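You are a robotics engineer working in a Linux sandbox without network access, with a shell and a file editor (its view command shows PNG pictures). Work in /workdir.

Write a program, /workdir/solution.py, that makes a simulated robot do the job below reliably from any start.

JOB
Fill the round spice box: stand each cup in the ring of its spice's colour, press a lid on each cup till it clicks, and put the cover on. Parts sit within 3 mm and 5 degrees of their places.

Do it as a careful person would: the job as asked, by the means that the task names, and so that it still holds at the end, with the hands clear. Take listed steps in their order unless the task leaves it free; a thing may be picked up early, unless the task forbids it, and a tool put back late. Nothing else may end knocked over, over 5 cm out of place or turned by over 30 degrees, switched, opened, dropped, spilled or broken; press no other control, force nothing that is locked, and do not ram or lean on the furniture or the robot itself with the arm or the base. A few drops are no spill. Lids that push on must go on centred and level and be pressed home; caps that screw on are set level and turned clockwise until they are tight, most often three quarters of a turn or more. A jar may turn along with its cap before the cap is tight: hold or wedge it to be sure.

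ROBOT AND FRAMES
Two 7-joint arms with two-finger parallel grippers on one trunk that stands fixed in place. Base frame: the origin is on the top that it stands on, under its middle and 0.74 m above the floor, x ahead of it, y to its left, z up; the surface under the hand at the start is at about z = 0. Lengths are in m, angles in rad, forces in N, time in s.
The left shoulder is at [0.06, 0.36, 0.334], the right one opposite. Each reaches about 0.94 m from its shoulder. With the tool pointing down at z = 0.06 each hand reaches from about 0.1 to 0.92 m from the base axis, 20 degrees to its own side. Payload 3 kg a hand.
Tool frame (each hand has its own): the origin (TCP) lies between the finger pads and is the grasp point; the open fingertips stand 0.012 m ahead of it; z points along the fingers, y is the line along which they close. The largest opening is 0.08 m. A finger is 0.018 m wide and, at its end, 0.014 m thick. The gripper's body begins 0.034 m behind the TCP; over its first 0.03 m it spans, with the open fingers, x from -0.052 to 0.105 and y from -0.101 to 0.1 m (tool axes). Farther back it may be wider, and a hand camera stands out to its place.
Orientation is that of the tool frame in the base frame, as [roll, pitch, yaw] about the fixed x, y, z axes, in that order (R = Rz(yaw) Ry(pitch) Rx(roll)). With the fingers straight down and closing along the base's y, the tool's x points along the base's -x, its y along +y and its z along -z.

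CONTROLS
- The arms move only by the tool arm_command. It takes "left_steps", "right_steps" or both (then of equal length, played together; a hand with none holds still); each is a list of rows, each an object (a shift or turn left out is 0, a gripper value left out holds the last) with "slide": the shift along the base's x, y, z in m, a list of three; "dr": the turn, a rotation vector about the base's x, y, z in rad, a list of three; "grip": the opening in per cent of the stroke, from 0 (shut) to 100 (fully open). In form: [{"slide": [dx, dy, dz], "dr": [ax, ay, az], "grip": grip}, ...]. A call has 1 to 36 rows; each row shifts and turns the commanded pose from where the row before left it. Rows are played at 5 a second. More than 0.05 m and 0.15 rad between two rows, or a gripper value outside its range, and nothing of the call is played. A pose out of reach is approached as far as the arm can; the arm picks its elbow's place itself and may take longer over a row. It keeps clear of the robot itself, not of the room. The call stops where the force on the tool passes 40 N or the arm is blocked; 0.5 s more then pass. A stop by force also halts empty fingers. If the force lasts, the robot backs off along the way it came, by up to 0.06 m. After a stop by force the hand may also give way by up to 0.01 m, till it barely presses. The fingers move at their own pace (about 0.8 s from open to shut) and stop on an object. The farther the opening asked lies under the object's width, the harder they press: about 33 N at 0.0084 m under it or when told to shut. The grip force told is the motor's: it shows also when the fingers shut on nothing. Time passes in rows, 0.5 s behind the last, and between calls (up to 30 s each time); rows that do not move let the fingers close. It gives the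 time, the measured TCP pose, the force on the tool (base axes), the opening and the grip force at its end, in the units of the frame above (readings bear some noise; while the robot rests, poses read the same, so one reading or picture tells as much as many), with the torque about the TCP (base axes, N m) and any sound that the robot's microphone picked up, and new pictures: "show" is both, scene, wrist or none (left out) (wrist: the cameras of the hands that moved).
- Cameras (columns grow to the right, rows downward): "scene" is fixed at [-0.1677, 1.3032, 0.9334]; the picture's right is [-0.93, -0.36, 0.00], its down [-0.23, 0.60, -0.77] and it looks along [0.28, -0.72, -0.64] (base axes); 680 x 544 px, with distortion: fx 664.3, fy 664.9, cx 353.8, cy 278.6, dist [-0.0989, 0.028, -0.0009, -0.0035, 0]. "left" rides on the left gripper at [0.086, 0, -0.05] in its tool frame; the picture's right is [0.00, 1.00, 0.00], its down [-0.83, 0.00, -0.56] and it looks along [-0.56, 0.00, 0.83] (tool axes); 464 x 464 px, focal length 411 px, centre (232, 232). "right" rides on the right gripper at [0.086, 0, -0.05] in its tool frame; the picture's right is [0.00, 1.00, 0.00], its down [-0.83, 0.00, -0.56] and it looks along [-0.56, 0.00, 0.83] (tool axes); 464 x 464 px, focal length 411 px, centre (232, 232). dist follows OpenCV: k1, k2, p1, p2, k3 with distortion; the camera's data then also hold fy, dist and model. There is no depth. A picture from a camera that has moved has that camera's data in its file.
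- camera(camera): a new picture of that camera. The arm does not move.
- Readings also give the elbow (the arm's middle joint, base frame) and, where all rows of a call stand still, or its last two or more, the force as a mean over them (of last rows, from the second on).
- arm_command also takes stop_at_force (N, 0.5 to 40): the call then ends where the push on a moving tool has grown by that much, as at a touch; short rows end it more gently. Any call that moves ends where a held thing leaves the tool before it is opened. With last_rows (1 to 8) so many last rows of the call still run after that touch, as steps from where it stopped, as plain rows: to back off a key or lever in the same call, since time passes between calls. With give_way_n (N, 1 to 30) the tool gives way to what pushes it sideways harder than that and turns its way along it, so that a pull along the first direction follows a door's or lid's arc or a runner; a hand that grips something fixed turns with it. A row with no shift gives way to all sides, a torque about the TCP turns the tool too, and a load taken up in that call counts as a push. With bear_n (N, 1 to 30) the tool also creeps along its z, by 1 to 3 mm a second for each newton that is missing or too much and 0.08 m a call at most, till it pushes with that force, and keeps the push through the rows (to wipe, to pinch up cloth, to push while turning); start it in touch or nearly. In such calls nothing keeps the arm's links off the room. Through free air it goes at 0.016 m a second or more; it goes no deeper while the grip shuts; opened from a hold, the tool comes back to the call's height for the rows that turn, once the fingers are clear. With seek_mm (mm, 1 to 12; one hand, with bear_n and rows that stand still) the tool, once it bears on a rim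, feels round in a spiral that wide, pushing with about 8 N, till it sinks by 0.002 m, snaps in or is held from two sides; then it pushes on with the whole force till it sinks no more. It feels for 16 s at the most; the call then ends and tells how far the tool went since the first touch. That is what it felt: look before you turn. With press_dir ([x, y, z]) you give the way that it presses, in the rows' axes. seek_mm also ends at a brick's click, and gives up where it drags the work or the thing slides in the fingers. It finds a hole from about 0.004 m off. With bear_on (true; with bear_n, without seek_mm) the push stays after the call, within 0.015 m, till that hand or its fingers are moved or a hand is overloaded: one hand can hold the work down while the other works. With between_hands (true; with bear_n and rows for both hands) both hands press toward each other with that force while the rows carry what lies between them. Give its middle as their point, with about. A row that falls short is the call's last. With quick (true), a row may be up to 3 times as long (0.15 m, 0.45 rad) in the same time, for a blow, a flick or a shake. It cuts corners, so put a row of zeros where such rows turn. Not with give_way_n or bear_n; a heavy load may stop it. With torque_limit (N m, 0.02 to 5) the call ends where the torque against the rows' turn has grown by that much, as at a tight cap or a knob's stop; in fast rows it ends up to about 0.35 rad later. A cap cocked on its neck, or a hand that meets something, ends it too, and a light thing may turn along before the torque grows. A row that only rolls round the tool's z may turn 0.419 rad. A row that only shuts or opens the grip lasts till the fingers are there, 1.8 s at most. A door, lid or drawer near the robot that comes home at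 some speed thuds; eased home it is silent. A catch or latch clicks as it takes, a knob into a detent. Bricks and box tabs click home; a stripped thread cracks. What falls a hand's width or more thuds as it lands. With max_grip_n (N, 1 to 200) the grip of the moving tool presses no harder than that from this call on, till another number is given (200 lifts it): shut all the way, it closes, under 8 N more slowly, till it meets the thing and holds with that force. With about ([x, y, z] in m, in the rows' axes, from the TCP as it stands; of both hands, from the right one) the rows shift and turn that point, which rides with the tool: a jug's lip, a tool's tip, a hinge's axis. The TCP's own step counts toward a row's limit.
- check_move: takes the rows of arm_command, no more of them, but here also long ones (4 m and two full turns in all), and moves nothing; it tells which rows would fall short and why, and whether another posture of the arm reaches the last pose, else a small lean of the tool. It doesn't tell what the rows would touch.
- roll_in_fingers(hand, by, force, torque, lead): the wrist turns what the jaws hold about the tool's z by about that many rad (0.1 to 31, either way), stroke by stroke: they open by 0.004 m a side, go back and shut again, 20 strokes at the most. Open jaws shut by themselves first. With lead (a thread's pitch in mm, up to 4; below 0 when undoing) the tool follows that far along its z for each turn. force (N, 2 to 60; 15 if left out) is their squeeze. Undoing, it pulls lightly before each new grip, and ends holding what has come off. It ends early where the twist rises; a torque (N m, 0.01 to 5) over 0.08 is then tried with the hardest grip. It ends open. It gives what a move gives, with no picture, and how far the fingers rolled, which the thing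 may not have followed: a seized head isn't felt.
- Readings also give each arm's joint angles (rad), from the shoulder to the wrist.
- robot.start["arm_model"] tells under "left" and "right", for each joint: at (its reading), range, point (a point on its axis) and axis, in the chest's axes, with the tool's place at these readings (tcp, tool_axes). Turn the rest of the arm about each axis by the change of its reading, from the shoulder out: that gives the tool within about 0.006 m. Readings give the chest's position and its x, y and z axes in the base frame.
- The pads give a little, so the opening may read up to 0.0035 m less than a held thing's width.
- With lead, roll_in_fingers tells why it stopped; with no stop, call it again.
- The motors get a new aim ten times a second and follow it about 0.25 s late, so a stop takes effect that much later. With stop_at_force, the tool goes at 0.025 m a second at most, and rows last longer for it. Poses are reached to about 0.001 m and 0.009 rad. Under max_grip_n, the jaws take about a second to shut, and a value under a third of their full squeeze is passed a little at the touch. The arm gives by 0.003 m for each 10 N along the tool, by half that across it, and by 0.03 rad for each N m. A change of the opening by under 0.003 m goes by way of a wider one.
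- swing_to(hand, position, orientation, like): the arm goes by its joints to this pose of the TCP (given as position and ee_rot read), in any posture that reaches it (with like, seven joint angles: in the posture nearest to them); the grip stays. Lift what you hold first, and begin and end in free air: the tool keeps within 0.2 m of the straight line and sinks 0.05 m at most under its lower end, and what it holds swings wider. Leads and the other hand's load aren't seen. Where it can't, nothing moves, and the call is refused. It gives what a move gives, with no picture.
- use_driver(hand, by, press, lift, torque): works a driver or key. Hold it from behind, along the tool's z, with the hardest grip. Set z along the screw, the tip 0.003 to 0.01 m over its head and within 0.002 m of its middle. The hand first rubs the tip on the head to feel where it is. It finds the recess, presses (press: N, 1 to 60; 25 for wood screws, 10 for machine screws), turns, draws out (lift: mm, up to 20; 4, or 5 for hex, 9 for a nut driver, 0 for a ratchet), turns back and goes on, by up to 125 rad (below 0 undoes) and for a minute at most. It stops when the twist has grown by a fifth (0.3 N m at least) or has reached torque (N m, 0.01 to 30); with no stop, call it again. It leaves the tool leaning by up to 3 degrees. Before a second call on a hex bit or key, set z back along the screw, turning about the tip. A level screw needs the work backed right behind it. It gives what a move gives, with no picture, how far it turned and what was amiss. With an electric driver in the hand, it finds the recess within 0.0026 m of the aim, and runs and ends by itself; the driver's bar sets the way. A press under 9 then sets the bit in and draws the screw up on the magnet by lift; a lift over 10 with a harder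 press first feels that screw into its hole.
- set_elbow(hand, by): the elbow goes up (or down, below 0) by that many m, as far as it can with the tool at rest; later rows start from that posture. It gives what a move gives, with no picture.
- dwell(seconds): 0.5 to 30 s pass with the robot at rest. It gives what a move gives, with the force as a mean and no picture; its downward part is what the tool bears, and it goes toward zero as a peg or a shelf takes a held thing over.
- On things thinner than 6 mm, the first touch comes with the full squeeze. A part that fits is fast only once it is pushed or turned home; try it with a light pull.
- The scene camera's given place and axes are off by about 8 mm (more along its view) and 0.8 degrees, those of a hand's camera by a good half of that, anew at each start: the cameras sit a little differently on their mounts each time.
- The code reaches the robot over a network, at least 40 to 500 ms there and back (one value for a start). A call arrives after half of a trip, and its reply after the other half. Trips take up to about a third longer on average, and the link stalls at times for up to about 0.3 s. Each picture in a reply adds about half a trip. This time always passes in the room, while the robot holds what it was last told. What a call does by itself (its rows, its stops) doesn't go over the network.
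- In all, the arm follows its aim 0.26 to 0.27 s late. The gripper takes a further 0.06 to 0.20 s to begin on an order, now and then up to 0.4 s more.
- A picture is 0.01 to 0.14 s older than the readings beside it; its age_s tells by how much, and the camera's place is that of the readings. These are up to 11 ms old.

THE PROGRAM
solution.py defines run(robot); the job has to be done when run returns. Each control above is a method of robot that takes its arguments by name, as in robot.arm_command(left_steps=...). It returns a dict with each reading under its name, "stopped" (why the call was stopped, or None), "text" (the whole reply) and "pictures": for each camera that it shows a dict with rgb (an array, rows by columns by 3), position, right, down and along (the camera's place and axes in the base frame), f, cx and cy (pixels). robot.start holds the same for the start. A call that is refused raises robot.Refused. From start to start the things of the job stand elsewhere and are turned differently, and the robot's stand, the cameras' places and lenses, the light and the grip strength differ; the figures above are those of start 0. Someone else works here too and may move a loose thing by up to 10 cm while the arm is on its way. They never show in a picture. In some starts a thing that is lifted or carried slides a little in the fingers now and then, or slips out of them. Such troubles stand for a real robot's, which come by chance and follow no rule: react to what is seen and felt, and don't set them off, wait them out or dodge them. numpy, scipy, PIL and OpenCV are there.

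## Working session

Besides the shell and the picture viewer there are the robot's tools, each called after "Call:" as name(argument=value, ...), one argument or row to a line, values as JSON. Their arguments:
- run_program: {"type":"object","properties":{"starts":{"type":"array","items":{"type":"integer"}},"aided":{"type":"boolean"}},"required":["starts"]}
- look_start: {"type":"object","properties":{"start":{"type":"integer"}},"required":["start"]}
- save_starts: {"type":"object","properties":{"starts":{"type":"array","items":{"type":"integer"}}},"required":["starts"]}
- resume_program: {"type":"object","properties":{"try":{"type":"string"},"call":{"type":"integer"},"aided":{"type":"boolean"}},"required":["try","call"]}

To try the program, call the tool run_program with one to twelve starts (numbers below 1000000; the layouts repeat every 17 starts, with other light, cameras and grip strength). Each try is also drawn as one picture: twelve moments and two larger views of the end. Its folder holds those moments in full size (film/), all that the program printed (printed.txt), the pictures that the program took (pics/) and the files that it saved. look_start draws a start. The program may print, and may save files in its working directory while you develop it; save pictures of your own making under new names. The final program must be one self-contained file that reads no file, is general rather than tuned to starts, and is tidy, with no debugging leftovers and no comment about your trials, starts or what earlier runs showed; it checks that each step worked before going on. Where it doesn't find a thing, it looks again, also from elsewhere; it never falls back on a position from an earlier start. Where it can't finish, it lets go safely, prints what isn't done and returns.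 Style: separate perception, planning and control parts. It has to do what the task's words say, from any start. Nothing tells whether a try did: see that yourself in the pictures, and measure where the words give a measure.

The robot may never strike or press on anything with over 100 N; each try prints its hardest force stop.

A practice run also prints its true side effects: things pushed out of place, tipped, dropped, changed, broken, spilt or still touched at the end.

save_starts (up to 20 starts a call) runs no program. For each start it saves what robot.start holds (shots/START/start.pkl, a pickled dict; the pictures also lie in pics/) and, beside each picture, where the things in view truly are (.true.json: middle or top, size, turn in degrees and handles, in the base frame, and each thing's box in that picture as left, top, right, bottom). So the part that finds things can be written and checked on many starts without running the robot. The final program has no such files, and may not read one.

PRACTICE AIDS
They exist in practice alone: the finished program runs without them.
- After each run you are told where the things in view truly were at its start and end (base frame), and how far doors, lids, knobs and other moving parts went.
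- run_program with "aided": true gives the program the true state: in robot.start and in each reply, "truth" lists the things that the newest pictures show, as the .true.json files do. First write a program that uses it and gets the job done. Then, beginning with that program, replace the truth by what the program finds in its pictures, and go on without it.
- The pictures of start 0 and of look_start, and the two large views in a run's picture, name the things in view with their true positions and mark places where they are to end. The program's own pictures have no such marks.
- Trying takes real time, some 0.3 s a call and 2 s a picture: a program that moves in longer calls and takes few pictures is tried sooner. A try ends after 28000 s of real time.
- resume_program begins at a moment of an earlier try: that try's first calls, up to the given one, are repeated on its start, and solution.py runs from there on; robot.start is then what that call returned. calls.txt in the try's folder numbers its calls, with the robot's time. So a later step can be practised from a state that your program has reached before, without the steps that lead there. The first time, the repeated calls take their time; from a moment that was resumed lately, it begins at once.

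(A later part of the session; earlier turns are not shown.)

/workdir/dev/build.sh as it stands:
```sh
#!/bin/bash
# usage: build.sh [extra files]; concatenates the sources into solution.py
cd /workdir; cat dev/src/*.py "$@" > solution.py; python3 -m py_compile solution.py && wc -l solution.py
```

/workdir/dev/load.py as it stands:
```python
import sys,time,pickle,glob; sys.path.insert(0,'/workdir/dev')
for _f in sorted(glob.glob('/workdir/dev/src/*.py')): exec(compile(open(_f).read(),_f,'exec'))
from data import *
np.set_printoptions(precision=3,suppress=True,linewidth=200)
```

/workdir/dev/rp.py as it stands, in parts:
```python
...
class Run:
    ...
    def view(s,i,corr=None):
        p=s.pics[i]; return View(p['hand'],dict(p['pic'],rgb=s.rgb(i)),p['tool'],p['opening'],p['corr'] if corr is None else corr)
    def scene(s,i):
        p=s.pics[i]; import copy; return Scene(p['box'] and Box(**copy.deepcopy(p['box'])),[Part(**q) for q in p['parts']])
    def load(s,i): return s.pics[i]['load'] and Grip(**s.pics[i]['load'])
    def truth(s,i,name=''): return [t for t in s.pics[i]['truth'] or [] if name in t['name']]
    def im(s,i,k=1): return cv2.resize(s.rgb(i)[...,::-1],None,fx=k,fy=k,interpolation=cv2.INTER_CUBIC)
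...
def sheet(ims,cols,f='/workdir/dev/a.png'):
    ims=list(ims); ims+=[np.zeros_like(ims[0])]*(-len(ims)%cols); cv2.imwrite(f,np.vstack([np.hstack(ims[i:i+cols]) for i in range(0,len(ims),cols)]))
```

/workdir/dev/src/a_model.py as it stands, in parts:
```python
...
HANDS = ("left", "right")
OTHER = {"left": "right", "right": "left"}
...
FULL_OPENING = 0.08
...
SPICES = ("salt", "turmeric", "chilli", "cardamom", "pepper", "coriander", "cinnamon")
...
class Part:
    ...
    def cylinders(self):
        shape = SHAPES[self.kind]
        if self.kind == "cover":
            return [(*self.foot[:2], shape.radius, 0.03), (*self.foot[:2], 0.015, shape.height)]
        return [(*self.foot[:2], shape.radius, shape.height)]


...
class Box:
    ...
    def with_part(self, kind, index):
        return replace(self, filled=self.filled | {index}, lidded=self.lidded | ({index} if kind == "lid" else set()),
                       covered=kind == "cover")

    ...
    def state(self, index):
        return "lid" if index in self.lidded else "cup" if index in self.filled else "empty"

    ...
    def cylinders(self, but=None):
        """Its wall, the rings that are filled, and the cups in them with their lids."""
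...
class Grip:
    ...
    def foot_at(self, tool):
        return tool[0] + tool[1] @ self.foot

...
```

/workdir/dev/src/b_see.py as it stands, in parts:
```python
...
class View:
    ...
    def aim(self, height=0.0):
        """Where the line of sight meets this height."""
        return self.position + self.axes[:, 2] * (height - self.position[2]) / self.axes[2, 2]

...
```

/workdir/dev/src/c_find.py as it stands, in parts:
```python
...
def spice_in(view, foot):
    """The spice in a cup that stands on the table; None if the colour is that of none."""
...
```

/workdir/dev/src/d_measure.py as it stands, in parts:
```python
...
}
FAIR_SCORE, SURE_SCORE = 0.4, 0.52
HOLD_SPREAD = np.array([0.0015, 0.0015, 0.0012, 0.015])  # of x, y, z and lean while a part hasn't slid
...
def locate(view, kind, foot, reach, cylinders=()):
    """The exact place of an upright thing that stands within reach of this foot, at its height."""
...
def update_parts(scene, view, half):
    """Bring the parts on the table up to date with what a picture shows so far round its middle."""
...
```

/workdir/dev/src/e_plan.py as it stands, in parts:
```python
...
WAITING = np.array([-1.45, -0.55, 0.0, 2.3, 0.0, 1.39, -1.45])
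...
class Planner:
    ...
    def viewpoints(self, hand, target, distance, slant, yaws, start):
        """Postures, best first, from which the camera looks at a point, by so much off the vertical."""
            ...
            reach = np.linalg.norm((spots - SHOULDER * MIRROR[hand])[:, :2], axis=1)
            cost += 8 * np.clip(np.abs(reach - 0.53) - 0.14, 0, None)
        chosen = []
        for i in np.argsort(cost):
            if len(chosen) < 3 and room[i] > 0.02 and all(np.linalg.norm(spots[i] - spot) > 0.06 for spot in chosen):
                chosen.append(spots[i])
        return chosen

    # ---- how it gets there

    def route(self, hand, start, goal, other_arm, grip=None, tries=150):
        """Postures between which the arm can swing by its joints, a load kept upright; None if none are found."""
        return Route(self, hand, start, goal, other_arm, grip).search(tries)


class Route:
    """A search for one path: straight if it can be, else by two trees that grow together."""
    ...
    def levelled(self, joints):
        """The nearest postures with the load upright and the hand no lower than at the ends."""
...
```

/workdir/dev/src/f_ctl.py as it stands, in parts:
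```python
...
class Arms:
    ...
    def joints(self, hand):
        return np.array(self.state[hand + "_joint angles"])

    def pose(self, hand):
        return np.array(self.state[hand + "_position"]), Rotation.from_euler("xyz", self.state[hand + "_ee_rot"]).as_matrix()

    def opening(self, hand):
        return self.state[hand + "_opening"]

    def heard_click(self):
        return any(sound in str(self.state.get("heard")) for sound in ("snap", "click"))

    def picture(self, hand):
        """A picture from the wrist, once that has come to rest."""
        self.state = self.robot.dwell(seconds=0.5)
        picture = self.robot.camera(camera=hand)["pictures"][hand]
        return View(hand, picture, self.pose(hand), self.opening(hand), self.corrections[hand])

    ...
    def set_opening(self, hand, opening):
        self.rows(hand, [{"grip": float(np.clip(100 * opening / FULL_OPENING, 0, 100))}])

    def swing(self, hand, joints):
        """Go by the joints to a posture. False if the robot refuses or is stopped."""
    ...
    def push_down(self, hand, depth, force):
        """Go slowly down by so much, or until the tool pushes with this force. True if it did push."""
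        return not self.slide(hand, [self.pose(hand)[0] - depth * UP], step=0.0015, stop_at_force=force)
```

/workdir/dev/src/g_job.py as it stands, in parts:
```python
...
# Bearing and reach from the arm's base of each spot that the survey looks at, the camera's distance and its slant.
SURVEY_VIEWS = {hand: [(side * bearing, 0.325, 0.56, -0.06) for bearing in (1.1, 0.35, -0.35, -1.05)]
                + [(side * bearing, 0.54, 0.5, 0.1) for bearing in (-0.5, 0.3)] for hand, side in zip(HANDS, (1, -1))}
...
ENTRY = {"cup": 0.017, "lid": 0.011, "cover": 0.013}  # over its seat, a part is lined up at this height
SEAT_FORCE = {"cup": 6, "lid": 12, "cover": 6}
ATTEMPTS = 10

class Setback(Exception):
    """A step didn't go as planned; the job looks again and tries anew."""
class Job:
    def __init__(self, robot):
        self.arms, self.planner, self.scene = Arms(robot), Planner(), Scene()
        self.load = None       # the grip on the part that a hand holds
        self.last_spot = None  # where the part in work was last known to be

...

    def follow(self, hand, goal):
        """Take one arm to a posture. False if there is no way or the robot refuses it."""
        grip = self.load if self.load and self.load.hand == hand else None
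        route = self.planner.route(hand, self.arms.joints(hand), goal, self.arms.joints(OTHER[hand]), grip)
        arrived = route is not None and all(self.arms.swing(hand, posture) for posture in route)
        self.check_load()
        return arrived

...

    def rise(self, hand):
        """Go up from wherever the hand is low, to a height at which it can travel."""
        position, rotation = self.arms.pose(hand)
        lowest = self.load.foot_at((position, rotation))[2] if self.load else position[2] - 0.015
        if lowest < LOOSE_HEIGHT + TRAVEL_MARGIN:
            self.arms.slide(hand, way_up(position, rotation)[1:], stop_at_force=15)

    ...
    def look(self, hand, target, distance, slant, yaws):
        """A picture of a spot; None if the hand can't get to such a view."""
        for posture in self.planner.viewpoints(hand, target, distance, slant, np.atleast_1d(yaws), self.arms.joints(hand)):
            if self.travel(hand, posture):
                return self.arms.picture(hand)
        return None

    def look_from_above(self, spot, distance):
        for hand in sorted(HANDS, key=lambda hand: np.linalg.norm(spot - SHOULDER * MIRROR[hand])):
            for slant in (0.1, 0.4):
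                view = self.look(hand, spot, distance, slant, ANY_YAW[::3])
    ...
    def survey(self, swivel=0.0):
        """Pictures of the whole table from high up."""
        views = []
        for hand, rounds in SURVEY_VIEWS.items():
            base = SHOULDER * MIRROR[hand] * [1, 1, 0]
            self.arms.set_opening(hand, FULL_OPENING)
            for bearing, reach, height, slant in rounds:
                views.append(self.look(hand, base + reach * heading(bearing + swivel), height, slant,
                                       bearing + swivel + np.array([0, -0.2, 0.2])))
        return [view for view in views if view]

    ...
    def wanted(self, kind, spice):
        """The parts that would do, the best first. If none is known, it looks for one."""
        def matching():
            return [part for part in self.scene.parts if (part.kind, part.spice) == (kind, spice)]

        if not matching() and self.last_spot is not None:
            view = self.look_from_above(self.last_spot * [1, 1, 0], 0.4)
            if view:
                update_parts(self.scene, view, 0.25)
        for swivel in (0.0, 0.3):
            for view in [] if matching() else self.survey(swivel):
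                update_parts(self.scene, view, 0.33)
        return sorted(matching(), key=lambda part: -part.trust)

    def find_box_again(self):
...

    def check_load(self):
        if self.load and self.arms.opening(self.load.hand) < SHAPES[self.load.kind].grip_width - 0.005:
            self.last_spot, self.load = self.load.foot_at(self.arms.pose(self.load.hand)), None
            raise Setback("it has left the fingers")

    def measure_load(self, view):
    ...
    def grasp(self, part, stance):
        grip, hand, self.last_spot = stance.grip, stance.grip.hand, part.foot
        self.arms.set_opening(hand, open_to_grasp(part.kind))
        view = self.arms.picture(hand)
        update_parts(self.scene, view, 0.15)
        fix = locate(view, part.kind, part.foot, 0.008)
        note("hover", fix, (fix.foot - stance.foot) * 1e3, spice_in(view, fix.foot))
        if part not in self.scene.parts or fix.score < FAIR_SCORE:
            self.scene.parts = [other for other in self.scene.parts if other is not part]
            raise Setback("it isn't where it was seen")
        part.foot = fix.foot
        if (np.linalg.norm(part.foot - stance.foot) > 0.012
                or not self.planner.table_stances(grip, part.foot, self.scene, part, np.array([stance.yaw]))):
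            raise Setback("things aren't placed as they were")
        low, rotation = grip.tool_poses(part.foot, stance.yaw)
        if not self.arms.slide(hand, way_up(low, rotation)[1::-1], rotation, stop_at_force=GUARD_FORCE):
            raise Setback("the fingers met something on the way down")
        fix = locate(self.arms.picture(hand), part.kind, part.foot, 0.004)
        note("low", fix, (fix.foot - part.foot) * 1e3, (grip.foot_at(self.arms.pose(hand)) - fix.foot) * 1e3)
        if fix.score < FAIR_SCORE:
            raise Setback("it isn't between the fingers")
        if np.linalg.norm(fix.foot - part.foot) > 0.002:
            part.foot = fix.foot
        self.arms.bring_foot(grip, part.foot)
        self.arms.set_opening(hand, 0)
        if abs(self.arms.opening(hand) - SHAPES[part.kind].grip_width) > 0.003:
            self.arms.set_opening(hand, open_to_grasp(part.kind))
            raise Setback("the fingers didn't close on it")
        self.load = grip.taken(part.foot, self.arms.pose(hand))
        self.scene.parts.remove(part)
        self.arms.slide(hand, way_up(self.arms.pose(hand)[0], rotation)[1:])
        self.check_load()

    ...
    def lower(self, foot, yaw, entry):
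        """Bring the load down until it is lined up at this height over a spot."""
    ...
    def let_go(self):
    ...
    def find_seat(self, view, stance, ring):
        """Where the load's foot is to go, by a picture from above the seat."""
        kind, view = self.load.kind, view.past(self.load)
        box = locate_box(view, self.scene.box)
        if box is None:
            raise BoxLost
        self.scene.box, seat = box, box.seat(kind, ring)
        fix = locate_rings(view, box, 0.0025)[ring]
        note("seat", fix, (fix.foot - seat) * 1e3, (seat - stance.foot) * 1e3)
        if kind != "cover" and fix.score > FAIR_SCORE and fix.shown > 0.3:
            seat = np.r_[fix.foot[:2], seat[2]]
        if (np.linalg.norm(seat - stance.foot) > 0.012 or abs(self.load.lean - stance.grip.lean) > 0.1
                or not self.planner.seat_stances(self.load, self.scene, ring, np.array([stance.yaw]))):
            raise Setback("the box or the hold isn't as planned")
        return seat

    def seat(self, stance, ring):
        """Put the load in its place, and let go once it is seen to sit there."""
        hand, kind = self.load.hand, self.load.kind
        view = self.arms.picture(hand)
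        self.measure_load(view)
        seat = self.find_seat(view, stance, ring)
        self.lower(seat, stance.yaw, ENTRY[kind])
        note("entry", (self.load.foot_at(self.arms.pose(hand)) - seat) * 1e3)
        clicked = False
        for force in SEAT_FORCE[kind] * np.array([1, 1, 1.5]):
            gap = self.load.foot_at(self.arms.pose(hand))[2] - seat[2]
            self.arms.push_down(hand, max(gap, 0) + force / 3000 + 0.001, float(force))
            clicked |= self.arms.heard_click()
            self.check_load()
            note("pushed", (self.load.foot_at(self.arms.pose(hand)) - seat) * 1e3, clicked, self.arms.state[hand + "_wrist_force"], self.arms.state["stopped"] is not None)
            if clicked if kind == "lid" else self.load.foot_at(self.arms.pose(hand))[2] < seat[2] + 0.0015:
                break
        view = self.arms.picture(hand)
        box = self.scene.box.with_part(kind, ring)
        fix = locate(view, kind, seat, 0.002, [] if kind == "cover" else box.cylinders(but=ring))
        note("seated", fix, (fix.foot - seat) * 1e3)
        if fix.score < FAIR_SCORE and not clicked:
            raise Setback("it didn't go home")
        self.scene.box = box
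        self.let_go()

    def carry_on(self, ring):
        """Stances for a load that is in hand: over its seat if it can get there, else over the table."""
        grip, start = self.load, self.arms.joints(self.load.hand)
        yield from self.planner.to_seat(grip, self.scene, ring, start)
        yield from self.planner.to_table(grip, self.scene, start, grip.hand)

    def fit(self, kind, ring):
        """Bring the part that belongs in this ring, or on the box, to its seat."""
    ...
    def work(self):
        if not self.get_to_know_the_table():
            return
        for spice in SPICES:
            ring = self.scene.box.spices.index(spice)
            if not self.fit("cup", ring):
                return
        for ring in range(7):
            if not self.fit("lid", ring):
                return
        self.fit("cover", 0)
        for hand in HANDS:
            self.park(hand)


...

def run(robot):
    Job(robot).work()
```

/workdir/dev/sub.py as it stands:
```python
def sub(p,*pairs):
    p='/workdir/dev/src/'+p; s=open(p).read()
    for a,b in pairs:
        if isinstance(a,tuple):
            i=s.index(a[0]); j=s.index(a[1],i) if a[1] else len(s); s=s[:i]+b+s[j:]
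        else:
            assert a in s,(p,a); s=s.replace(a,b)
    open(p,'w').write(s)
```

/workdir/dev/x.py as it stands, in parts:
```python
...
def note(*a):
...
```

```bash
cd /workdir; head -60 runs/016_start2/printed.txt | cut -c1-260; cat > dev/t1.py <<'E'
exec(open('/workdir/dev/rp.py').read())
R=Run('016')
ims=[]
for i in (50,53):
    v=R.view(i); sc=R.scene(i); print(i,R.load(i), R.truth(i,'coriander'))
import re
L=[int(m) for m in re.findall(r'p(\d+) seated',open('/workdir/runs/016_start2/printed.txt').read())][:6]
for i in L:
    ims.append(R.im(i,1))
sheet(ims,3)
E
python3 dev/t1.py
```

```text
    57.4 #43 p11 survey 12  cover(0.414,0.200 t2.6)  lid(0.153,0.268 t2.9)  lid(0.469,0.361 t3.9)  lid(0.201,0.062 t2.9)  lid(0.196,-0.021 t3.8)  lid(0.050,0.147 t2.7) turmeric cup(0.304,-0.471 t2.5) coriander cup(0.280,-0.341 t2.6) salt cup(0.062,-0.449 t0.4)
   135.5 #85 p23 calibrated True {'left': array([-5.41,  0.78, -0.77,  5.33,  1.15, -6.87]), 'right': array([-2.04,  0.88, -1.73,  1.7 ,  1.67, -0.05])} [366.85 -61.94   0.  ] 153.78359902494495 ('salt', 'turmeric', 'chilli', 'cardamom', 'pepper', 'coriander',
   135.5 #85 p23 survey 12  cover(0.409,0.196 t2.6)  lid(0.146,0.267 t2.9)  lid(0.469,0.354 t3.9)  lid(0.202,0.062 t2.9)  lid(0.197,-0.022 t3.8)  lid(0.050,0.147 t2.7) turmeric cup(0.304,-0.473 t2.5) coriander cup(0.281,-0.343 t2.6)  lid(0.356,-0.229 t3.8) sal
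   135.5 #85 p23 take salt cup(0.376,-0.320 t2.8) [left lean 0.00 yaw 4.19 at [0.376, -0.32, 0.0] c0.1 m0.69] [left lean 0.00 yaw 4.39 at [0.367, -0.062, 0.004] c0.1 m0.74]
   179.3 #93 p24 hover fix(0.3768,-0.3194 s0.55 v1.00) [0.56 0.53 0.  ] salt
   184.9 #96 p25 low fix(0.3761,-0.3208 s0.47 v0.81) [-0.66 -1.37  0.  ] [0.12 1.52 0.8 ]
   194.1 #103 p26 held [-0.35  0.06 -0.51] -0.005 0.56
   194.1 #103 p26 seat fix(0.3670,-0.0618 s0.60 v0.84) [ 0.    0.09 -4.  ] [0.2  0.09 0.  ]
   200.8 #107 p26 entry [-0.26 -0.87 17.61]
   204.1 #108 p26 pushed [-0.53 -0.35  0.71] False [0.0, -0.3, 0.0] True
   205.1 #110 p27 seated fix(0.3659,-0.0630 s0.51 v0.44) [-1.13 -1.25  0.  ]
   210.1 #112 p27 take turmeric cup(0.304,-0.473 t2.5) [left lean 0.60 yaw 1.57 at [0.304, -0.473, 0.0] c0.4 m0.24] [left lean 0.60 yaw 5.89 at [0.12, -0.08, 0.0] c0.2 m0.77]
   218.6 #116 p28 hover fix(0.3039,-0.4715 s0.59 v1.00) [-0.62  1.64  0.  ] turmeric
   224.1 #119 p29 low fix(0.3042,-0.4711 s0.58 v0.78) [0.33 0.46 0.  ] [-1.14 -0.06  0.81]
   241.2 #131 p30 held [-1.08  0.02 -0.02] -0.002 0.6
   252.9 #135 p30 take turmeric cup(0.120,-0.080 t99.0) [left lean 0.15 yaw 4.97 at [0.12, -0.08, -0.0] c0.2 m0.61] [left lean 0.15 yaw 5.83 at [0.31, -0.034, 0.004] c0.4 m0.64]
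   260.3 #139 p31 hover fix(0.1185,-0.0798 s0.58 v1.00) [-1.57  0.62  0.  ] turmeric
   265.6 #142 p32 low fix(0.1189,-0.0808 s0.56 v0.80) [ 0.43 -1.04  0.  ] [ 0.15  0.9  -0.31]
   276.3 #151 p33 held [ 0.02 -0.13 -0.41] -0.008 0.65
   276.3 #151 p33 seat fix(0.3102,-0.0338 s0.59 v0.74) [ 0.09  0.   -4.  ] [0.07 0.07 0.  ]
   281.4 #152 p33 entry [ 0.39 -0.01 16.81]
   284.8 #153 p33 pushed [-0.11 -0.11  0.51] False [0.8, 0.2, -0.1] True
   285.8 #155 p34 seated fix(0.3114,-0.0343 s0.65 v0.49) [ 1.23 -0.55  0.  ]
   290.7 #157 p34 take chilli cup(0.253,-0.227 t2.4) [left lean 0.00 yaw 4.71 at [0.253, -0.227, 0.0] c0.1 m1.05] [left lean 0.00 yaw 3.99 at [0.314, -0.097, 0.004] c0.3 m0.75]
   297.2 #161 p35 hover fix(0.2526,-0.2272 s0.59 v1.00) [-0.45 -0.2   0.  ] chilli
   302.7 #164 p36 low fix(0.2531,-0.2283 s0.54 v0.79) [ 0.47 -1.06  0.  ] [-0.74  0.44 -0.4 ]
   312.3 #172 p37 held [0.   0.12 0.13] -0.024 0.61
   312.3 #172 p37 seat fix(0.3140,-0.0972 s0.69 v0.84) [ 0.    0.09 -4.  ] [-0.34 -0.17  0.  ]
   319.4 #176 p37 entry [ 0.02 -1.13 17.19]
   323.0 #177 p37 pushed [-0.46 -0.56 -0.22] False [0.3, -0.2, 0.6] True
   324.1 #179 p38 seated fix(0.3128,-0.0986 s0.55 v0.41) [-1.12 -1.36  0.  ]
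   329.5 #181 p38 take cardamom cup(0.460,-0.224 t2.8) [left lean 0.00 yaw 6.02 at [0.46, -0.224, 0.0] c0.1 m0.83] [left lean 0.00 yaw 5.04 at [0.371, -0.125, 0.004] c0.3 m0.94]
   337.6 #185 p39 hover fix(0.4600,-0.2246 s0.62 v1.00) [ 0.36 -0.22  0.  ] cardamom
   343.0 #188 p40 low fix(0.4615,-0.2254 s0.49 v0.77) [ 1.47 -0.83  0.  ] [-1.8   1.05 -1.2 ]
   351.1 #194 p41 held [ 0.06  0.09 -0.47] -0.02 0.61
   351.1 #194 p41 seat fix(0.3710,-0.1254 s0.66 v0.81) [-0.09  0.09 -4.  ] [ 0.03 -0.3   0.  ]
   355.7 #195 p41 entry [-0.21  0.06 17.48]
   359.1 #196 p41 pushed [ 0.19 -0.74  0.48] False [1.0, 0.3, -0.5] True
   360.2 #198 p42 seated fix(0.3715,-0.1261 s0.53 v0.45) [ 0.54 -0.78  0.  ]
   365.3 #200 p42 take pepper cup(0.164,-0.163 t2.9) [left lean 0.00 yaw 4.97 at [0.164, -0.163, 0.0] c0.1 m0.78] [left lean 0.00 yaw 6.09 at [0.424, -0.09, 0.004] c0.3 m0.95]
   372.7 #204 p43 hover fix(0.1633,-0.1633 s0.59 v1.00) [-0.21 -0.25  0.  ] pepper
   378.2 #207 p44 low fix(0.1638,-0.1644 s0.52 v0.80) [ 0.48 -1.14  0.  ] [-0.2   2.28  1.  ]
   388.1 #215 p45 held [-0.28 -0.57 -0.83] -0.013 0.62
   388.1 #215 p45 seat fix(0.4240,-0.0903 s0.61 v0.81) [ 0.09 -0.18 -4.  ] [ 0.22 -0.14  0.  ]
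   394.1 #217 p45 entry [-0.14  0.05 16.83]
   397.8 #218 p45 pushed [ 0.66 -0.25  0.63] False [1.0, -0.7, 0.2] True
   398.9 #220 p46 seated fix(0.4248,-0.0902 s0.58 v0.40) [0.77 0.12 0.  ]
   403.9 #222 p46 take coriander cup(0.281,-0.343 t3.3) [left lean -0.15 yaw 4.84 at [0.281, -0.343, 0.0] c0.3 m0.74] [left lean -0.15 yaw 3.99 at [0.42, -0.027, 0.004] c0.5 m0.76]
   411.5 #226 p47 hover fix(0.2809,-0.3434 s0.60 v1.00) [ 0.12 -0.58  0.  ] coriander
   416.9 #229 p48 low fix(0.2808,-0.3455 s0.41 v0.84) [-0.06 -2.04  0.  ] [ 0.16  2.35 -0.11]
   428.5 #238 p49 held [ 2.56  0.14 -0.89] -0.014 0.53
   428.5 #238 p49 seat fix(0.4201,-0.0266 s0.61 v0.84) [ 0.18  0.   -4.  ] [0.04 0.18 0.  ]
   433.2 #239 p49 entry [ 0.23 -0.06 17.26]
   436.8 #240 p49 pushed [ 0.13 -0.96  0.86] False [-0.5, 0.7, 0.4] True
   437.9 #242 p50 seated fix(0.4190,-0.0282 s0.38 v0.49) [-1.14 -1.65  0.  ]
coriander cup: it didn't go home
   444.0 #246 p51 held [ 0.48 -0.07 -0.35] -0.008 0.61
   444.0 #246 p51 seat fix(0.4200,-0.0264 s0.60 v0.89) [ 0.18  0.   -4.  ] [-0.14  0.17  0.  ]
   449.6 #248 p51 entry [ 0.39  0.48 16.82]
   453.1 #249 p51 pushed [0.49 0.08 0.92] False [0.6, 0.1, -0.2] True
50 Grip(hand='left', kind='cup', lean=np.float64(-0.1690955188756085), foot=array([0.007, 0.   , 0.036])) [{'name': 'coriander cup', 'centre': [0.42, -0.027, 0.024], 'size': [0.048, 0.048, 0.04], 'yaw': -45.0, 'tilt': 1, 'foot_top_z': [0.004, 0.045]}]
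53 Grip(hand='left', kind='cup', lean=np.float64(-0.17692256627207323), foot=array([0.008, 0.   , 0.035])) [{'name': 'coriander cup', 'centre': [0.425, -0.018, 0.098], 'size': [0.048, 0.048, 0.04], 'yaw': -37.0, 'tilt': 0, 'foot_top_z': [0.078, 0.118]}]
```

View /workdir/dev/a.png

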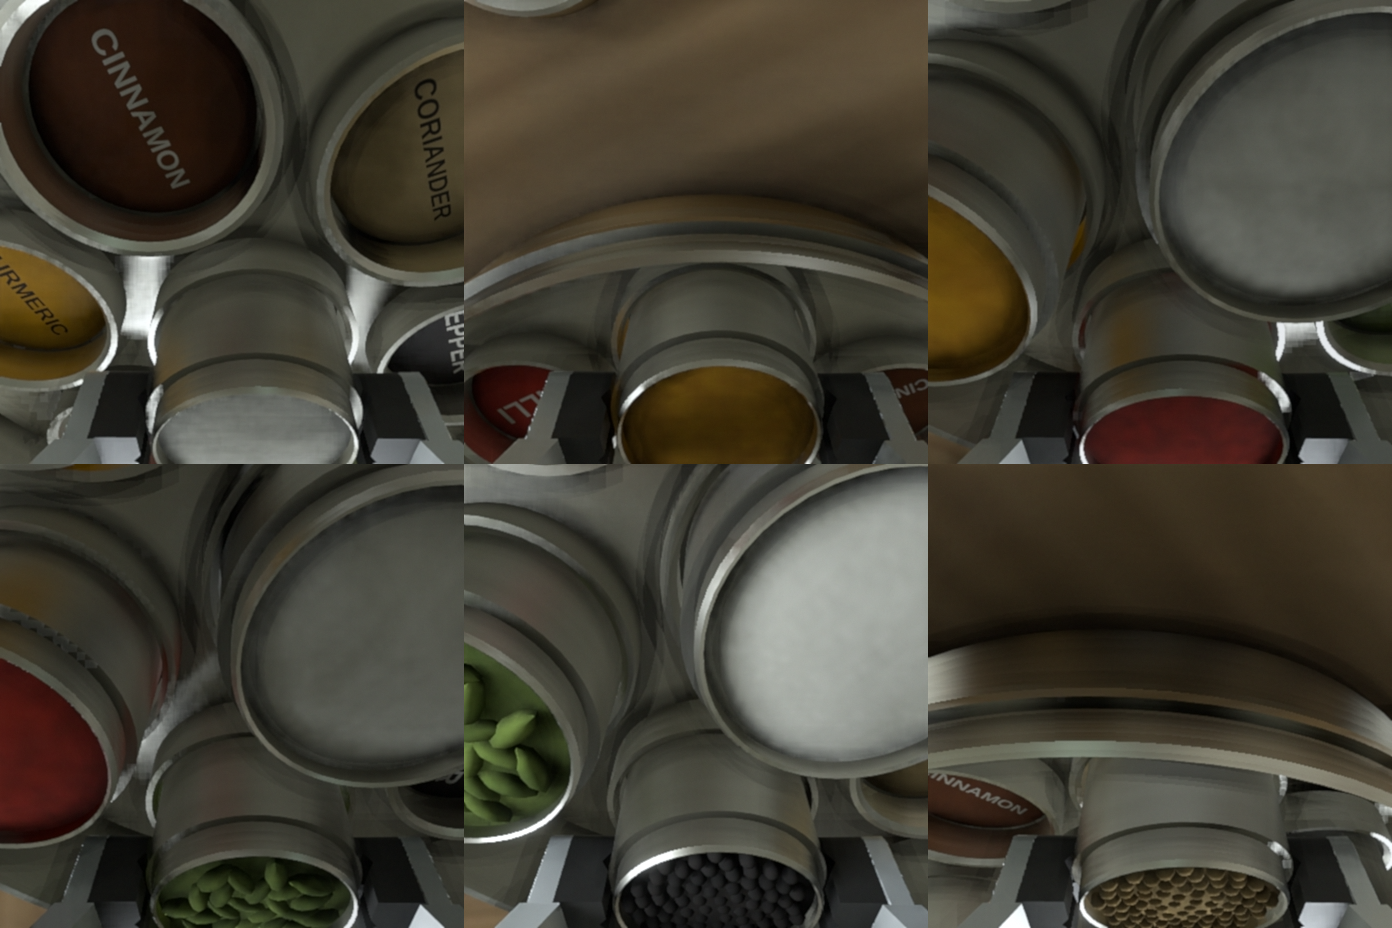

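```bash
cd /workdir; cat > dev/e1.py <<'E'
exec(open('/workdir/dev/sub.py').read())
sub('e_plan.py',
("""    # ---- how it gets there
""","""    # ---- how it gets there

    def waiting_posture(self, hand, grip):
        \"\"\"Out of the other arm's way, with any load upright.\"\"\"
        return Route(self, hand, WAITING, WAITING, WAITING, grip).levelled(WAITING[None])[0]
"""))
sub('g_job.py',
(("    def follow(self","    def rise("),'''    def grip_of(self, hand):
        return self.load if self.load and self.load.hand == hand else None

    def follow(self, hand, goal):
        """Take one arm to a posture. False if there is no way or the robot refuses it."""
        route = self.planner.route(hand, self.arms.joints(hand), goal, self.arms.joints(OTHER[hand]), self.grip_of(hand))
        for posture in route or []:
            arrived = self.arms.swing(hand, posture)
            self.check_load()
            if not arrived:
                return False
        return route is not None

    def park(self, hand):
        goal = self.planner.waiting_posture(hand, self.grip_of(hand))
        return np.abs(self.arms.joints(hand) - goal).max() < 0.2 or self.follow(hand, goal)

    def travel(self, hand, goal):
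        self.park(OTHER[hand])
        return self.follow(hand, goal)

'''),
("        lowest = self.load.foot_at((position, rotation))[2] if self.load else position[2] - 0.015\n",
 "        lowest = self.load.foot_at((position, rotation))[2] if self.grip_of(hand) else position[2] - 0.015\n"),
("""        for posture in self.planner.viewpoints(hand, target""","""        if self.grip_of(hand):
            return None
        for posture in self.planner.viewpoints(hand, target"""),
("""            self.arms.set_opening(hand, FULL_OPENING)
            for bearing""","""            for bearing"""),
("""            if self.travel(hand, posture):
                return self.arms.picture(hand)""","""            if self.travel(hand, posture):
                if self.arms.opening(hand) < FULL_OPENING - 0.003:
                    self.arms.set_opening(hand, FULL_OPENING)
                return self.arms.picture(hand)"""),
(("        if not matching() and self.last_spot","        for swivel in (0.0, 0.3):"),"""        if self.lost_at is not None:
            view, self.lost_at = self.look_from_above(self.lost_at * [1, 1, 0], 0.4), None
            if view:
                update_parts(self.scene, view, 0.25)
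                note("looked", *[p for p in self.scene.parts if np.linalg.norm(p.foot - view.aim()) < 0.15])
"""),
("        self.last_spot = None  # where the part in work was last known to be","        self.lost_at = None  # where a part has just gone missing"),
("self.last_spot, self.load = ","self.lost_at, self.load = "),
("grip, hand, self.last_spot = stance.grip, stance.grip.hand, part.foot","grip, hand = stance.grip, stance.grip.hand"),
(("        if part not in self.scene.parts or","        part.foot = fix.foot\n        if (np"),'''        if part not in self.scene.parts or fix.score < FAIR_SCORE:
            self.lose(part, "it isn't where it was seen")
        if part.kind == "cup" and spice_in(view, fix.foot) not in (part.spice, None):
            self.lose(part, "it holds another spice")
'''),
("""        if fix.score < FAIR_SCORE:
            raise Setback("it isn't between the fingers")
        if np.linalg.norm(fix.foot - part.foot) > 0.002:
""","""        if fix.score < POOR_SCORE:
            self.lose(part, "it isn't between the fingers")
        if np.linalg.norm(fix.foot - part.foot) > 0.003:
"""),
("""            raise Setback("the fingers didn't close on it")""","""            self.lose(part, "the fingers didn't close on it")"""),
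("    def check_load(self):","""    def lose(self, part, reason):
        self.scene.parts, self.lost_at = [other for other in self.scene.parts if other is not part], part.foot
        raise Setback(reason)

    def check_load(self):"""),
("""            raise BoxLost
""","""            self.find_box_again()
            raise Setback("the box has been moved")
"""),
(("    def seat(self","    def carry_on"),'''    def push_home(self, seat):
        """Push the load down on its seat. A lid is home when it clicks, another part when it stops at the right depth."""
        hand, kind = self.load.hand, self.load.kind
        for force in SEAT_FORCE[kind] * np.array([1, 1, 1.5]):
            gap = self.load.foot_at(self.arms.pose(hand))[2] - seat[2]
            touched = self.arms.push_down(hand, max(gap, 0) + force / 3000 + 0.001, float(force))
            clicked = self.arms.heard_click()
            self.check_load()
            note("pushed", (self.load.foot_at(self.arms.pose(hand)) - seat) * 1e3, clicked, self.arms.state[hand + "_wrist_force"], touched)
            gap = self.load.foot_at(self.arms.pose(hand))[2] - seat[2]
            if clicked if kind == "lid" else touched and abs(gap) < 0.0035:
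                return True
        return False

    def seat(self, stance, ring):
        """Put the load in its place and let go."""
        hand, kind = self.load.hand, self.load.kind
        view = self.arms.picture(hand)
        self.measure_load(view)
        seat = self.find_seat(view, stance, ring)
        self.lower(seat, stance.yaw, ENTRY[kind])
        note("entry", (self.load.foot_at(self.arms.pose(hand)) - seat) * 1e3)
        if not self.push_home(seat):
            raise Setback("it didn't go home")
        self.scene.box = box = self.scene.box.with_part(kind, ring)
        self.let_go()
        fix = locate(self.arms.picture(hand), kind, seat, 0.003, [] if kind == "cover" else box.cylinders(but=ring))
        note("seated", fix, (fix.foot - seat) * 1e3)

'''),
(("        for spice in SPICES:\n            ring","def run("),'''        for kind in ("cup", "lid"):
            for ring in range(7):
                if not self.fit(kind, ring):
                    return
            self.look_from_above(self.scene.box.centre, 0.26)
        self.fit("cover", 0)
        self.look_from_above(self.scene.box.centre, 0.3)
        for hand in HANDS:
            self.park(hand)


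'''),
("ATTEMPTS = 10","ATTEMPTS = 6"),
)
sub('d_measure.py',("FAIR_SCORE, SURE_SCORE = 0.4, 0.52","POOR_SCORE, FAIR_SCORE, SURE_SCORE = 0.3, 0.4, 0.52"))
E
python3 dev/e1.py; dev/build.sh dev/x.py
```

```text
1567 solution.py
```

Call:
run_program(
  starts=[0,5],
  aided=true,
)

```text
start 0: the program ran to its end; ended at 1217 s after 634 calls; force stops 1, the hardest at 40 N; side effects: none; picture: runs/017_start0/film.png
truly, at the start (base frame, m): round spice box middle [0.335, 0.34, 0.018], turned -90.0 degrees; salt cup middle [0.402, -0.059, 0.02], turned -122.0 degrees; turmeric cup middle [0.238, 0.15, 0.02], turned -154.0 degrees; chilli cup middle [0.33, 0.177, 0.02], turned -74.0 degrees; pepper cup middle [0.231, -0.073, 0.02], turned -6.0 degrees; coriander cup middle [0.319, -0.027, 0.02], turned 123.0 degrees; cinnamon cup middle [0.432, 0.102, 0.02], turned 0.0 degrees; box cover middle [0.4, 0.626, 0.028], turned 95.0 degrees; cup lid middle [0.3, 0.07, 0.006], turned 165.0 degrees; cup lid middle [0.507, 0.371, 0.006], turned -169.0 degrees; cup lid middle [0.229, 0.524, 0.006], turned 75.0 degrees; cup lid middle [0.097, 0.703, 0.006], turned 14.0 degrees; cup lid middle [0.153, 0.452, 0.006], turned 169.0 degrees; cup lid middle [0.213, 0.687, 0.006], turned -34.0 degrees; leaflet middle [0.656, 0.356, 0.133], turned -91.0 degrees; narrow sleeve middle [0.41, -0.18, 0.036], turned 90.0 degrees
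truly, at the end (base frame, m): round spice box middle [0.335, 0.34, 0.018], turned -90.0 degrees; salt cup middle [0.334, 0.34, 0.024], turned -91.0 degrees; turmeric cup middle [0.279, 0.373, 0.024], turned -162.0 degrees; chilli cup middle [0.279, 0.309, 0.024], turned 37.0 degrees; cardamom cup middle [0.336, 0.277, 0.024], turned -24.0 degrees; pepper cup middle [0.389, 0.309, 0.024], turned -82.0 degrees; coriander cup middle [0.39, 0.373, 0.024], turned -140.0 degrees; cinnamon cup middle [0.335, 0.405, 0.024], turned 46.0 degrees; box cover middle [0.335, 0.342, 0.054], turned 13.0 degrees; cup lid middle [0.389, 0.309, 0.043], turned 95.0 degrees; cup lid middle [0.334, 0.34, 0.043], turned -134.0 degrees; cup lid middle [0.279, 0.373, 0.043], turned -108.0 degrees; cup lid middle [0.279, 0.309, 0.043], turned -38.0 degrees; cup lid middle [0.335, 0.405, 0.043], turned -136.0 degrees; cup lid middle [0.336, 0.277, 0.043], turned 48.0 degrees; cup lid middle [0.39, 0.373, 0.043], turned -132.0 degrees
6 s0.60 v1.00) [-0.26  0.09  0.  ]
   983.6 #517 p87 take  lid(0.096,0.703 t1.8) [left lean -0.15 yaw 5.24 at [0.096, 0.703, 0.0] c0.2 m0.28] [left lean -0.15 yaw 2.36 at [0.4, 0.16, 0.0] c0.1 m0.44]
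   994.5 #522 p88 hover fix(0.0978,0.7030 s0.77 v1.00) [ 1.36 -0.34  0.  ] None
  1000.0 #525 p89 low fix(0.0983,0.7026 s0.73 v1.00) [ 0.56 -0.45  0.  ] [-0.43  0.05  0.99]
  1014.7 #534 p90 held [-0.1  -0.1  -0.68] -0.001 0.75
  1029.9 #541 p90 take  lid(0.399,0.160 t99.0) [right lean 0.30 yaw 4.45 at [0.399, 0.16, 0.0] c0.1 m0.57] [right lean 0.30 yaw 4.71 at [0.335, 0.404, 0.037] c2.1 m0.44]
  1053.0 #550 p91 hover fix(0.3968,0.1579 s0.65 v1.00) [-1.79 -1.87  0.  ] None
  1058.6 #553 p92 low fix(0.3971,0.1579 s0.79 v0.97) [0.29 0.   0.  ] [ 0.16 -1.2  -0.82]
  1067.1 #559 p93 held [-0.02  0.29  0.16] 0.003 0.7
  1067.1 #559 p93 seat fix(0.3345,0.4046 s0.56 v0.74) [ -0.1   0.  -33. ] [-0.09  0.39  0.  ]
  1073.7 #562 p93 entry [-0.33  0.35 11.34]
  1076.5 #563 p93 pushed [ 0.66  0.18 -0.16] True [-1.5, -4.8, 9.5] False
  1083.0 #567 p94 seated fix(0.3351,0.4044 s0.59 v1.00) [ 0.61 -0.17  0.  ]
  1098.0 #575 p95 take  cover(0.399,0.626 t1.9) [left lean 0.00 yaw 0.65 at [0.399, 0.626, 0.0] c0.4 m0.43] [left lean 0.00 yaw 5.24 at [0.38, 0.06, 0.0] c0.0 m0.46]
  1110.0 #579 p96 hover fix(0.4000,0.6267 s0.70 v0.68) [0.89 0.2  0.  ] pepper
  1115.5 #582 p97 low fix(0.4010,0.6272 s0.62 v0.18) [1.02 0.48 0.  ] [-1.44 -1.45 -1.  ]
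  1125.0 #589 p98 held [-0.14  0.25 -0.61] 0.004 0.69
  1137.0 #594 p98 take  cover(0.380,0.061 t99.0) [right lean -0.15 yaw 1.70 at [0.38, 0.061, 0.0] c0.5 m0.69] [right lean -0.15 yaw 8.38 at [0.334, 0.341, 0.026] c0.4 m0.80]
  1157.6 #602 p99 hover fix(0.3787,0.0613 s0.75 v0.66) [-0.78  0.39  0.  ] None
cover: things aren't placed as they were
  1157.6 #602 p99 take  cover(0.379,0.061 t99.0) [right lean 0.30 yaw 4.19 at [0.379, 0.061, 0.0] c0.9 m0.44] [right lean 0.30 yaw 4.45 at [0.334, 0.341, 0.026] c0.8 m0.44]
  1167.8 #606 p100 hover fix(0.3792,0.0613 s0.73 v0.73) [ 0.44 -0.05  0.  ] pepper
  1173.4 #609 p101 low fix(0.3793,0.0614 s0.60 v0.26) [0.15 0.15 0.  ] [ 0.   -0.43  1.47]
  1181.7 #615 p102 held [ 0.14  0.22 -0.61] 0.004 0.67
  1181.7 #615 p102 seat fix(0.3342,0.3401 s0.54 v1.00) [-0.3 -0.9 11. ] [ 0.03 -0.11  0.  ]
  1189.0 #619 p102 entry [-0.34 -0.19 13.13]
  1192.0 #620 p102 pushed [0.89 0.72 1.53] False [0.2, -0.5, -1.3] True
  1197.9 #624 p103 seated fix(0.3350,0.3418 s0.69 v0.72) [0.52 0.84 0.  ]



 real 1713 cpu 204

start 5: the program ran to its end; ended at 428 s after 202 calls; force stops 0; side effects: dabba chilli is still touched; picture: runs/017_start5/film.png
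truly, at the start (base frame, m): round spice box middle [0.335, 0.44, 0.018], turned -90.0 degrees; salt cup middle [0.456, 0.1, 0.02], turned -79.0 degrees; turmeric cup middle [0.363, 0.241, 0.02], turned -161.0 degrees; chilli cup middle [0.105, 0.106, 0.02], turned -159.0 degrees; cardamom cup middle [0.294, 0.08, 0.02], turned 149.0 degrees; pepper cup middle [0.181, 0.483, 0.02], turned -94.0 degrees; coriander cup middle [0.152, 0.233, 0.02], turned -118.0 degrees; cinnamon cup middle [0.502, 0.329, 0.02], turned 27.0 degrees; box cover middle [0.425, 0.678, 0.028], turned 93.0 degrees; cup lid middle [0.502, 0.469, 0.006], turned 57.0 degrees; cup lid middle [0.464, 0.213, 0.006], turned -164.0 degrees; cup lid middle [0.053, 0.596, 0.006], turned -15.0 degrees; cup lid middle [0.27, 0.225, 0.006], turned -87.0 degrees; cup lid middle [0.174, 0.615, 0.006], turned -110.0 degrees; cup lid middle [0.12, 0.764, 0.006], turned 25.0 degrees; cup lid middle [0.341, 0.853, 0.006], turned 25.0 degrees
truly, at the end (base frame, m): round spice box middle [0.335, 0.44, 0.018], turned -90.0 degrees; salt cup middle [0.334, 0.44, 0.024], turned 6.0 degrees; turmeric cup middle [0.279, 0.472, 0.024], turned -153.0 degrees; chilli cup middle [0.279, 0.388, 0.099], turned 81.0 degrees; pepper cup middle [0.181, 0.483, 0.02], turned -94.0 degrees; coriander cup middle [0.152, 0.233, 0.02], turned -118.0 degrees; box cover middle [0.425, 0.678, 0.028], turned 93.0 degrees; cup lid middle [0.174, 0.615, 0.006], turned -110.0 degrees; cup lid middle [0.341, 0.853, 0.006], turned 25.0 degrees; leaflet middle [0.665, 0.444, 0.133], turned -91.0 degrees
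1.28  0.  ]
   320.4 #148 p31 entry [-0.35 -0.13 17.41]
   323.6 #149 p31 pushed [0.04 0.4  4.71] False [-0.1, -1.0, 1.0] True
   325.1 #150 p31 pushed [0.04 0.4  4.71] False [0.3, -0.1, 0.5] True
   326.8 #151 p31 pushed [0.18 0.38 4.61] False [0.7, -0.8, 0.6] True
chilli cup: it didn't go home
   332.9 #155 p32 held [-0.15 -0.13 -0.22] 0.003 0.66
   332.9 #155 p32 seat fix(0.2768,0.4090 s0.50 v0.71) [-2.51 -0.1  -4.  ] [-0.54 -0.15  0.  ]
   338.8 #157 p32 entry [-0.09  0.17 16.83]
   342.0 #158 p32 pushed [0.51 0.87 4.93] False [1.0, -0.9, 0.1] True
   343.5 #159 p32 pushed [0.71 0.87 4.83] False [0.3, 0.1, 0.9] True
   345.3 #160 p32 pushed [0.81 0.87 4.83] False [0.6, 0.3, 0.0] True
chilli cup: it didn't go home
   351.4 #164 p33 held [ 0.42 -0.03 -0.16] -0.003 0.66
   351.4 #164 p33 seat fix(0.2787,0.4090 s0.49 v0.71) [-0.97 -0.29 -4.  ] [0.38 0.2  0.  ]
   359.3 #168 p33 entry [-0.51  0.19 16.95]
   362.6 #169 p33 pushed [0.09 0.39 5.15] False [0.3, -0.4, 0.7] True
   364.3 #170 p33 pushed [0.18 0.48 5.07] False [0.5, -0.7, 0.0] True
   366.3 #171 p33 pushed [0.2  0.35 5.08] False [-0.2, -0.3, 0.7] True
chilli cup: it didn't go home
   372.4 #175 p34 held [ 0.53 -0.06  0.32] -0.023 0.65
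   372.4 #175 p34 seat fix(0.2788,0.4088 s0.52 v0.68) [-0.77  0.1  -4.  ] [-0.09 -0.57  0.  ]
   378.8 #178 p34 entry [-0.24 -0.15 16.91]
   382.1 #179 p34 pushed [-0.43 -0.23  4.92] False [-0.3, 0.4, 0.8] True
   383.8 #180 p34 pushed [-0.32  0.07  4.92] False [0.7, -0.5, -0.1] True
   385.5 #181 p34 pushed [-0.12  0.27  4.92] False [-0.4, 0.5, 0.3] True
chilli cup: it didn't go home
   391.7 #185 p35 held [ 0.35 -0.16  0.4 ] -0.014 0.64
   391.7 #185 p35 seat fix(0.2768,0.4092 s0.51 v0.71) [-2.31  0.1  -4.  ] [-0.54  0.41  0.  ]
   397.6 #187 p35 entry [ 0.45 -0.1  17.38]
   400.8 #188 p35 pushed [0.75 0.29 4.78] False [0.2, 0.3, 0.4] True
   402.4 #189 p35 pushed [1.05 0.59 4.78] False [-0.2, -0.7, -0.2] True
   404.3 #190 p35 pushed [1.03 0.52 4.68] False [0.2, -0.5, 0.8] True
chilli cup: it didn't go home
   410.5 #194 p36 held [-0.31  0.15  0.07] -0.004 0.67
   410.5 #194 p36 seat fix(0.2787,0.4088 s0.54 v0.70) [-0.77  0.19 -4.  ] [ 0.44 -0.51  0.  ]
   418.2 #198 p36 entry [-0.52  1.21 17.35]
   419.9 #199 p36 pushed [-0.32  1.01 12.85] False [0.0, -0.2, -1.4] True
   422.5 #200 p36 pushed [-0.12  0.71  4.85] False [-0.8, -1.5, 0.8] True
   424.2 #201 p36 pushed [-0.12  0.81  4.85] False [-0.5, -0.5, 0.9] True
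chilli cup: it didn't go home



 real 675 cpu 97
```

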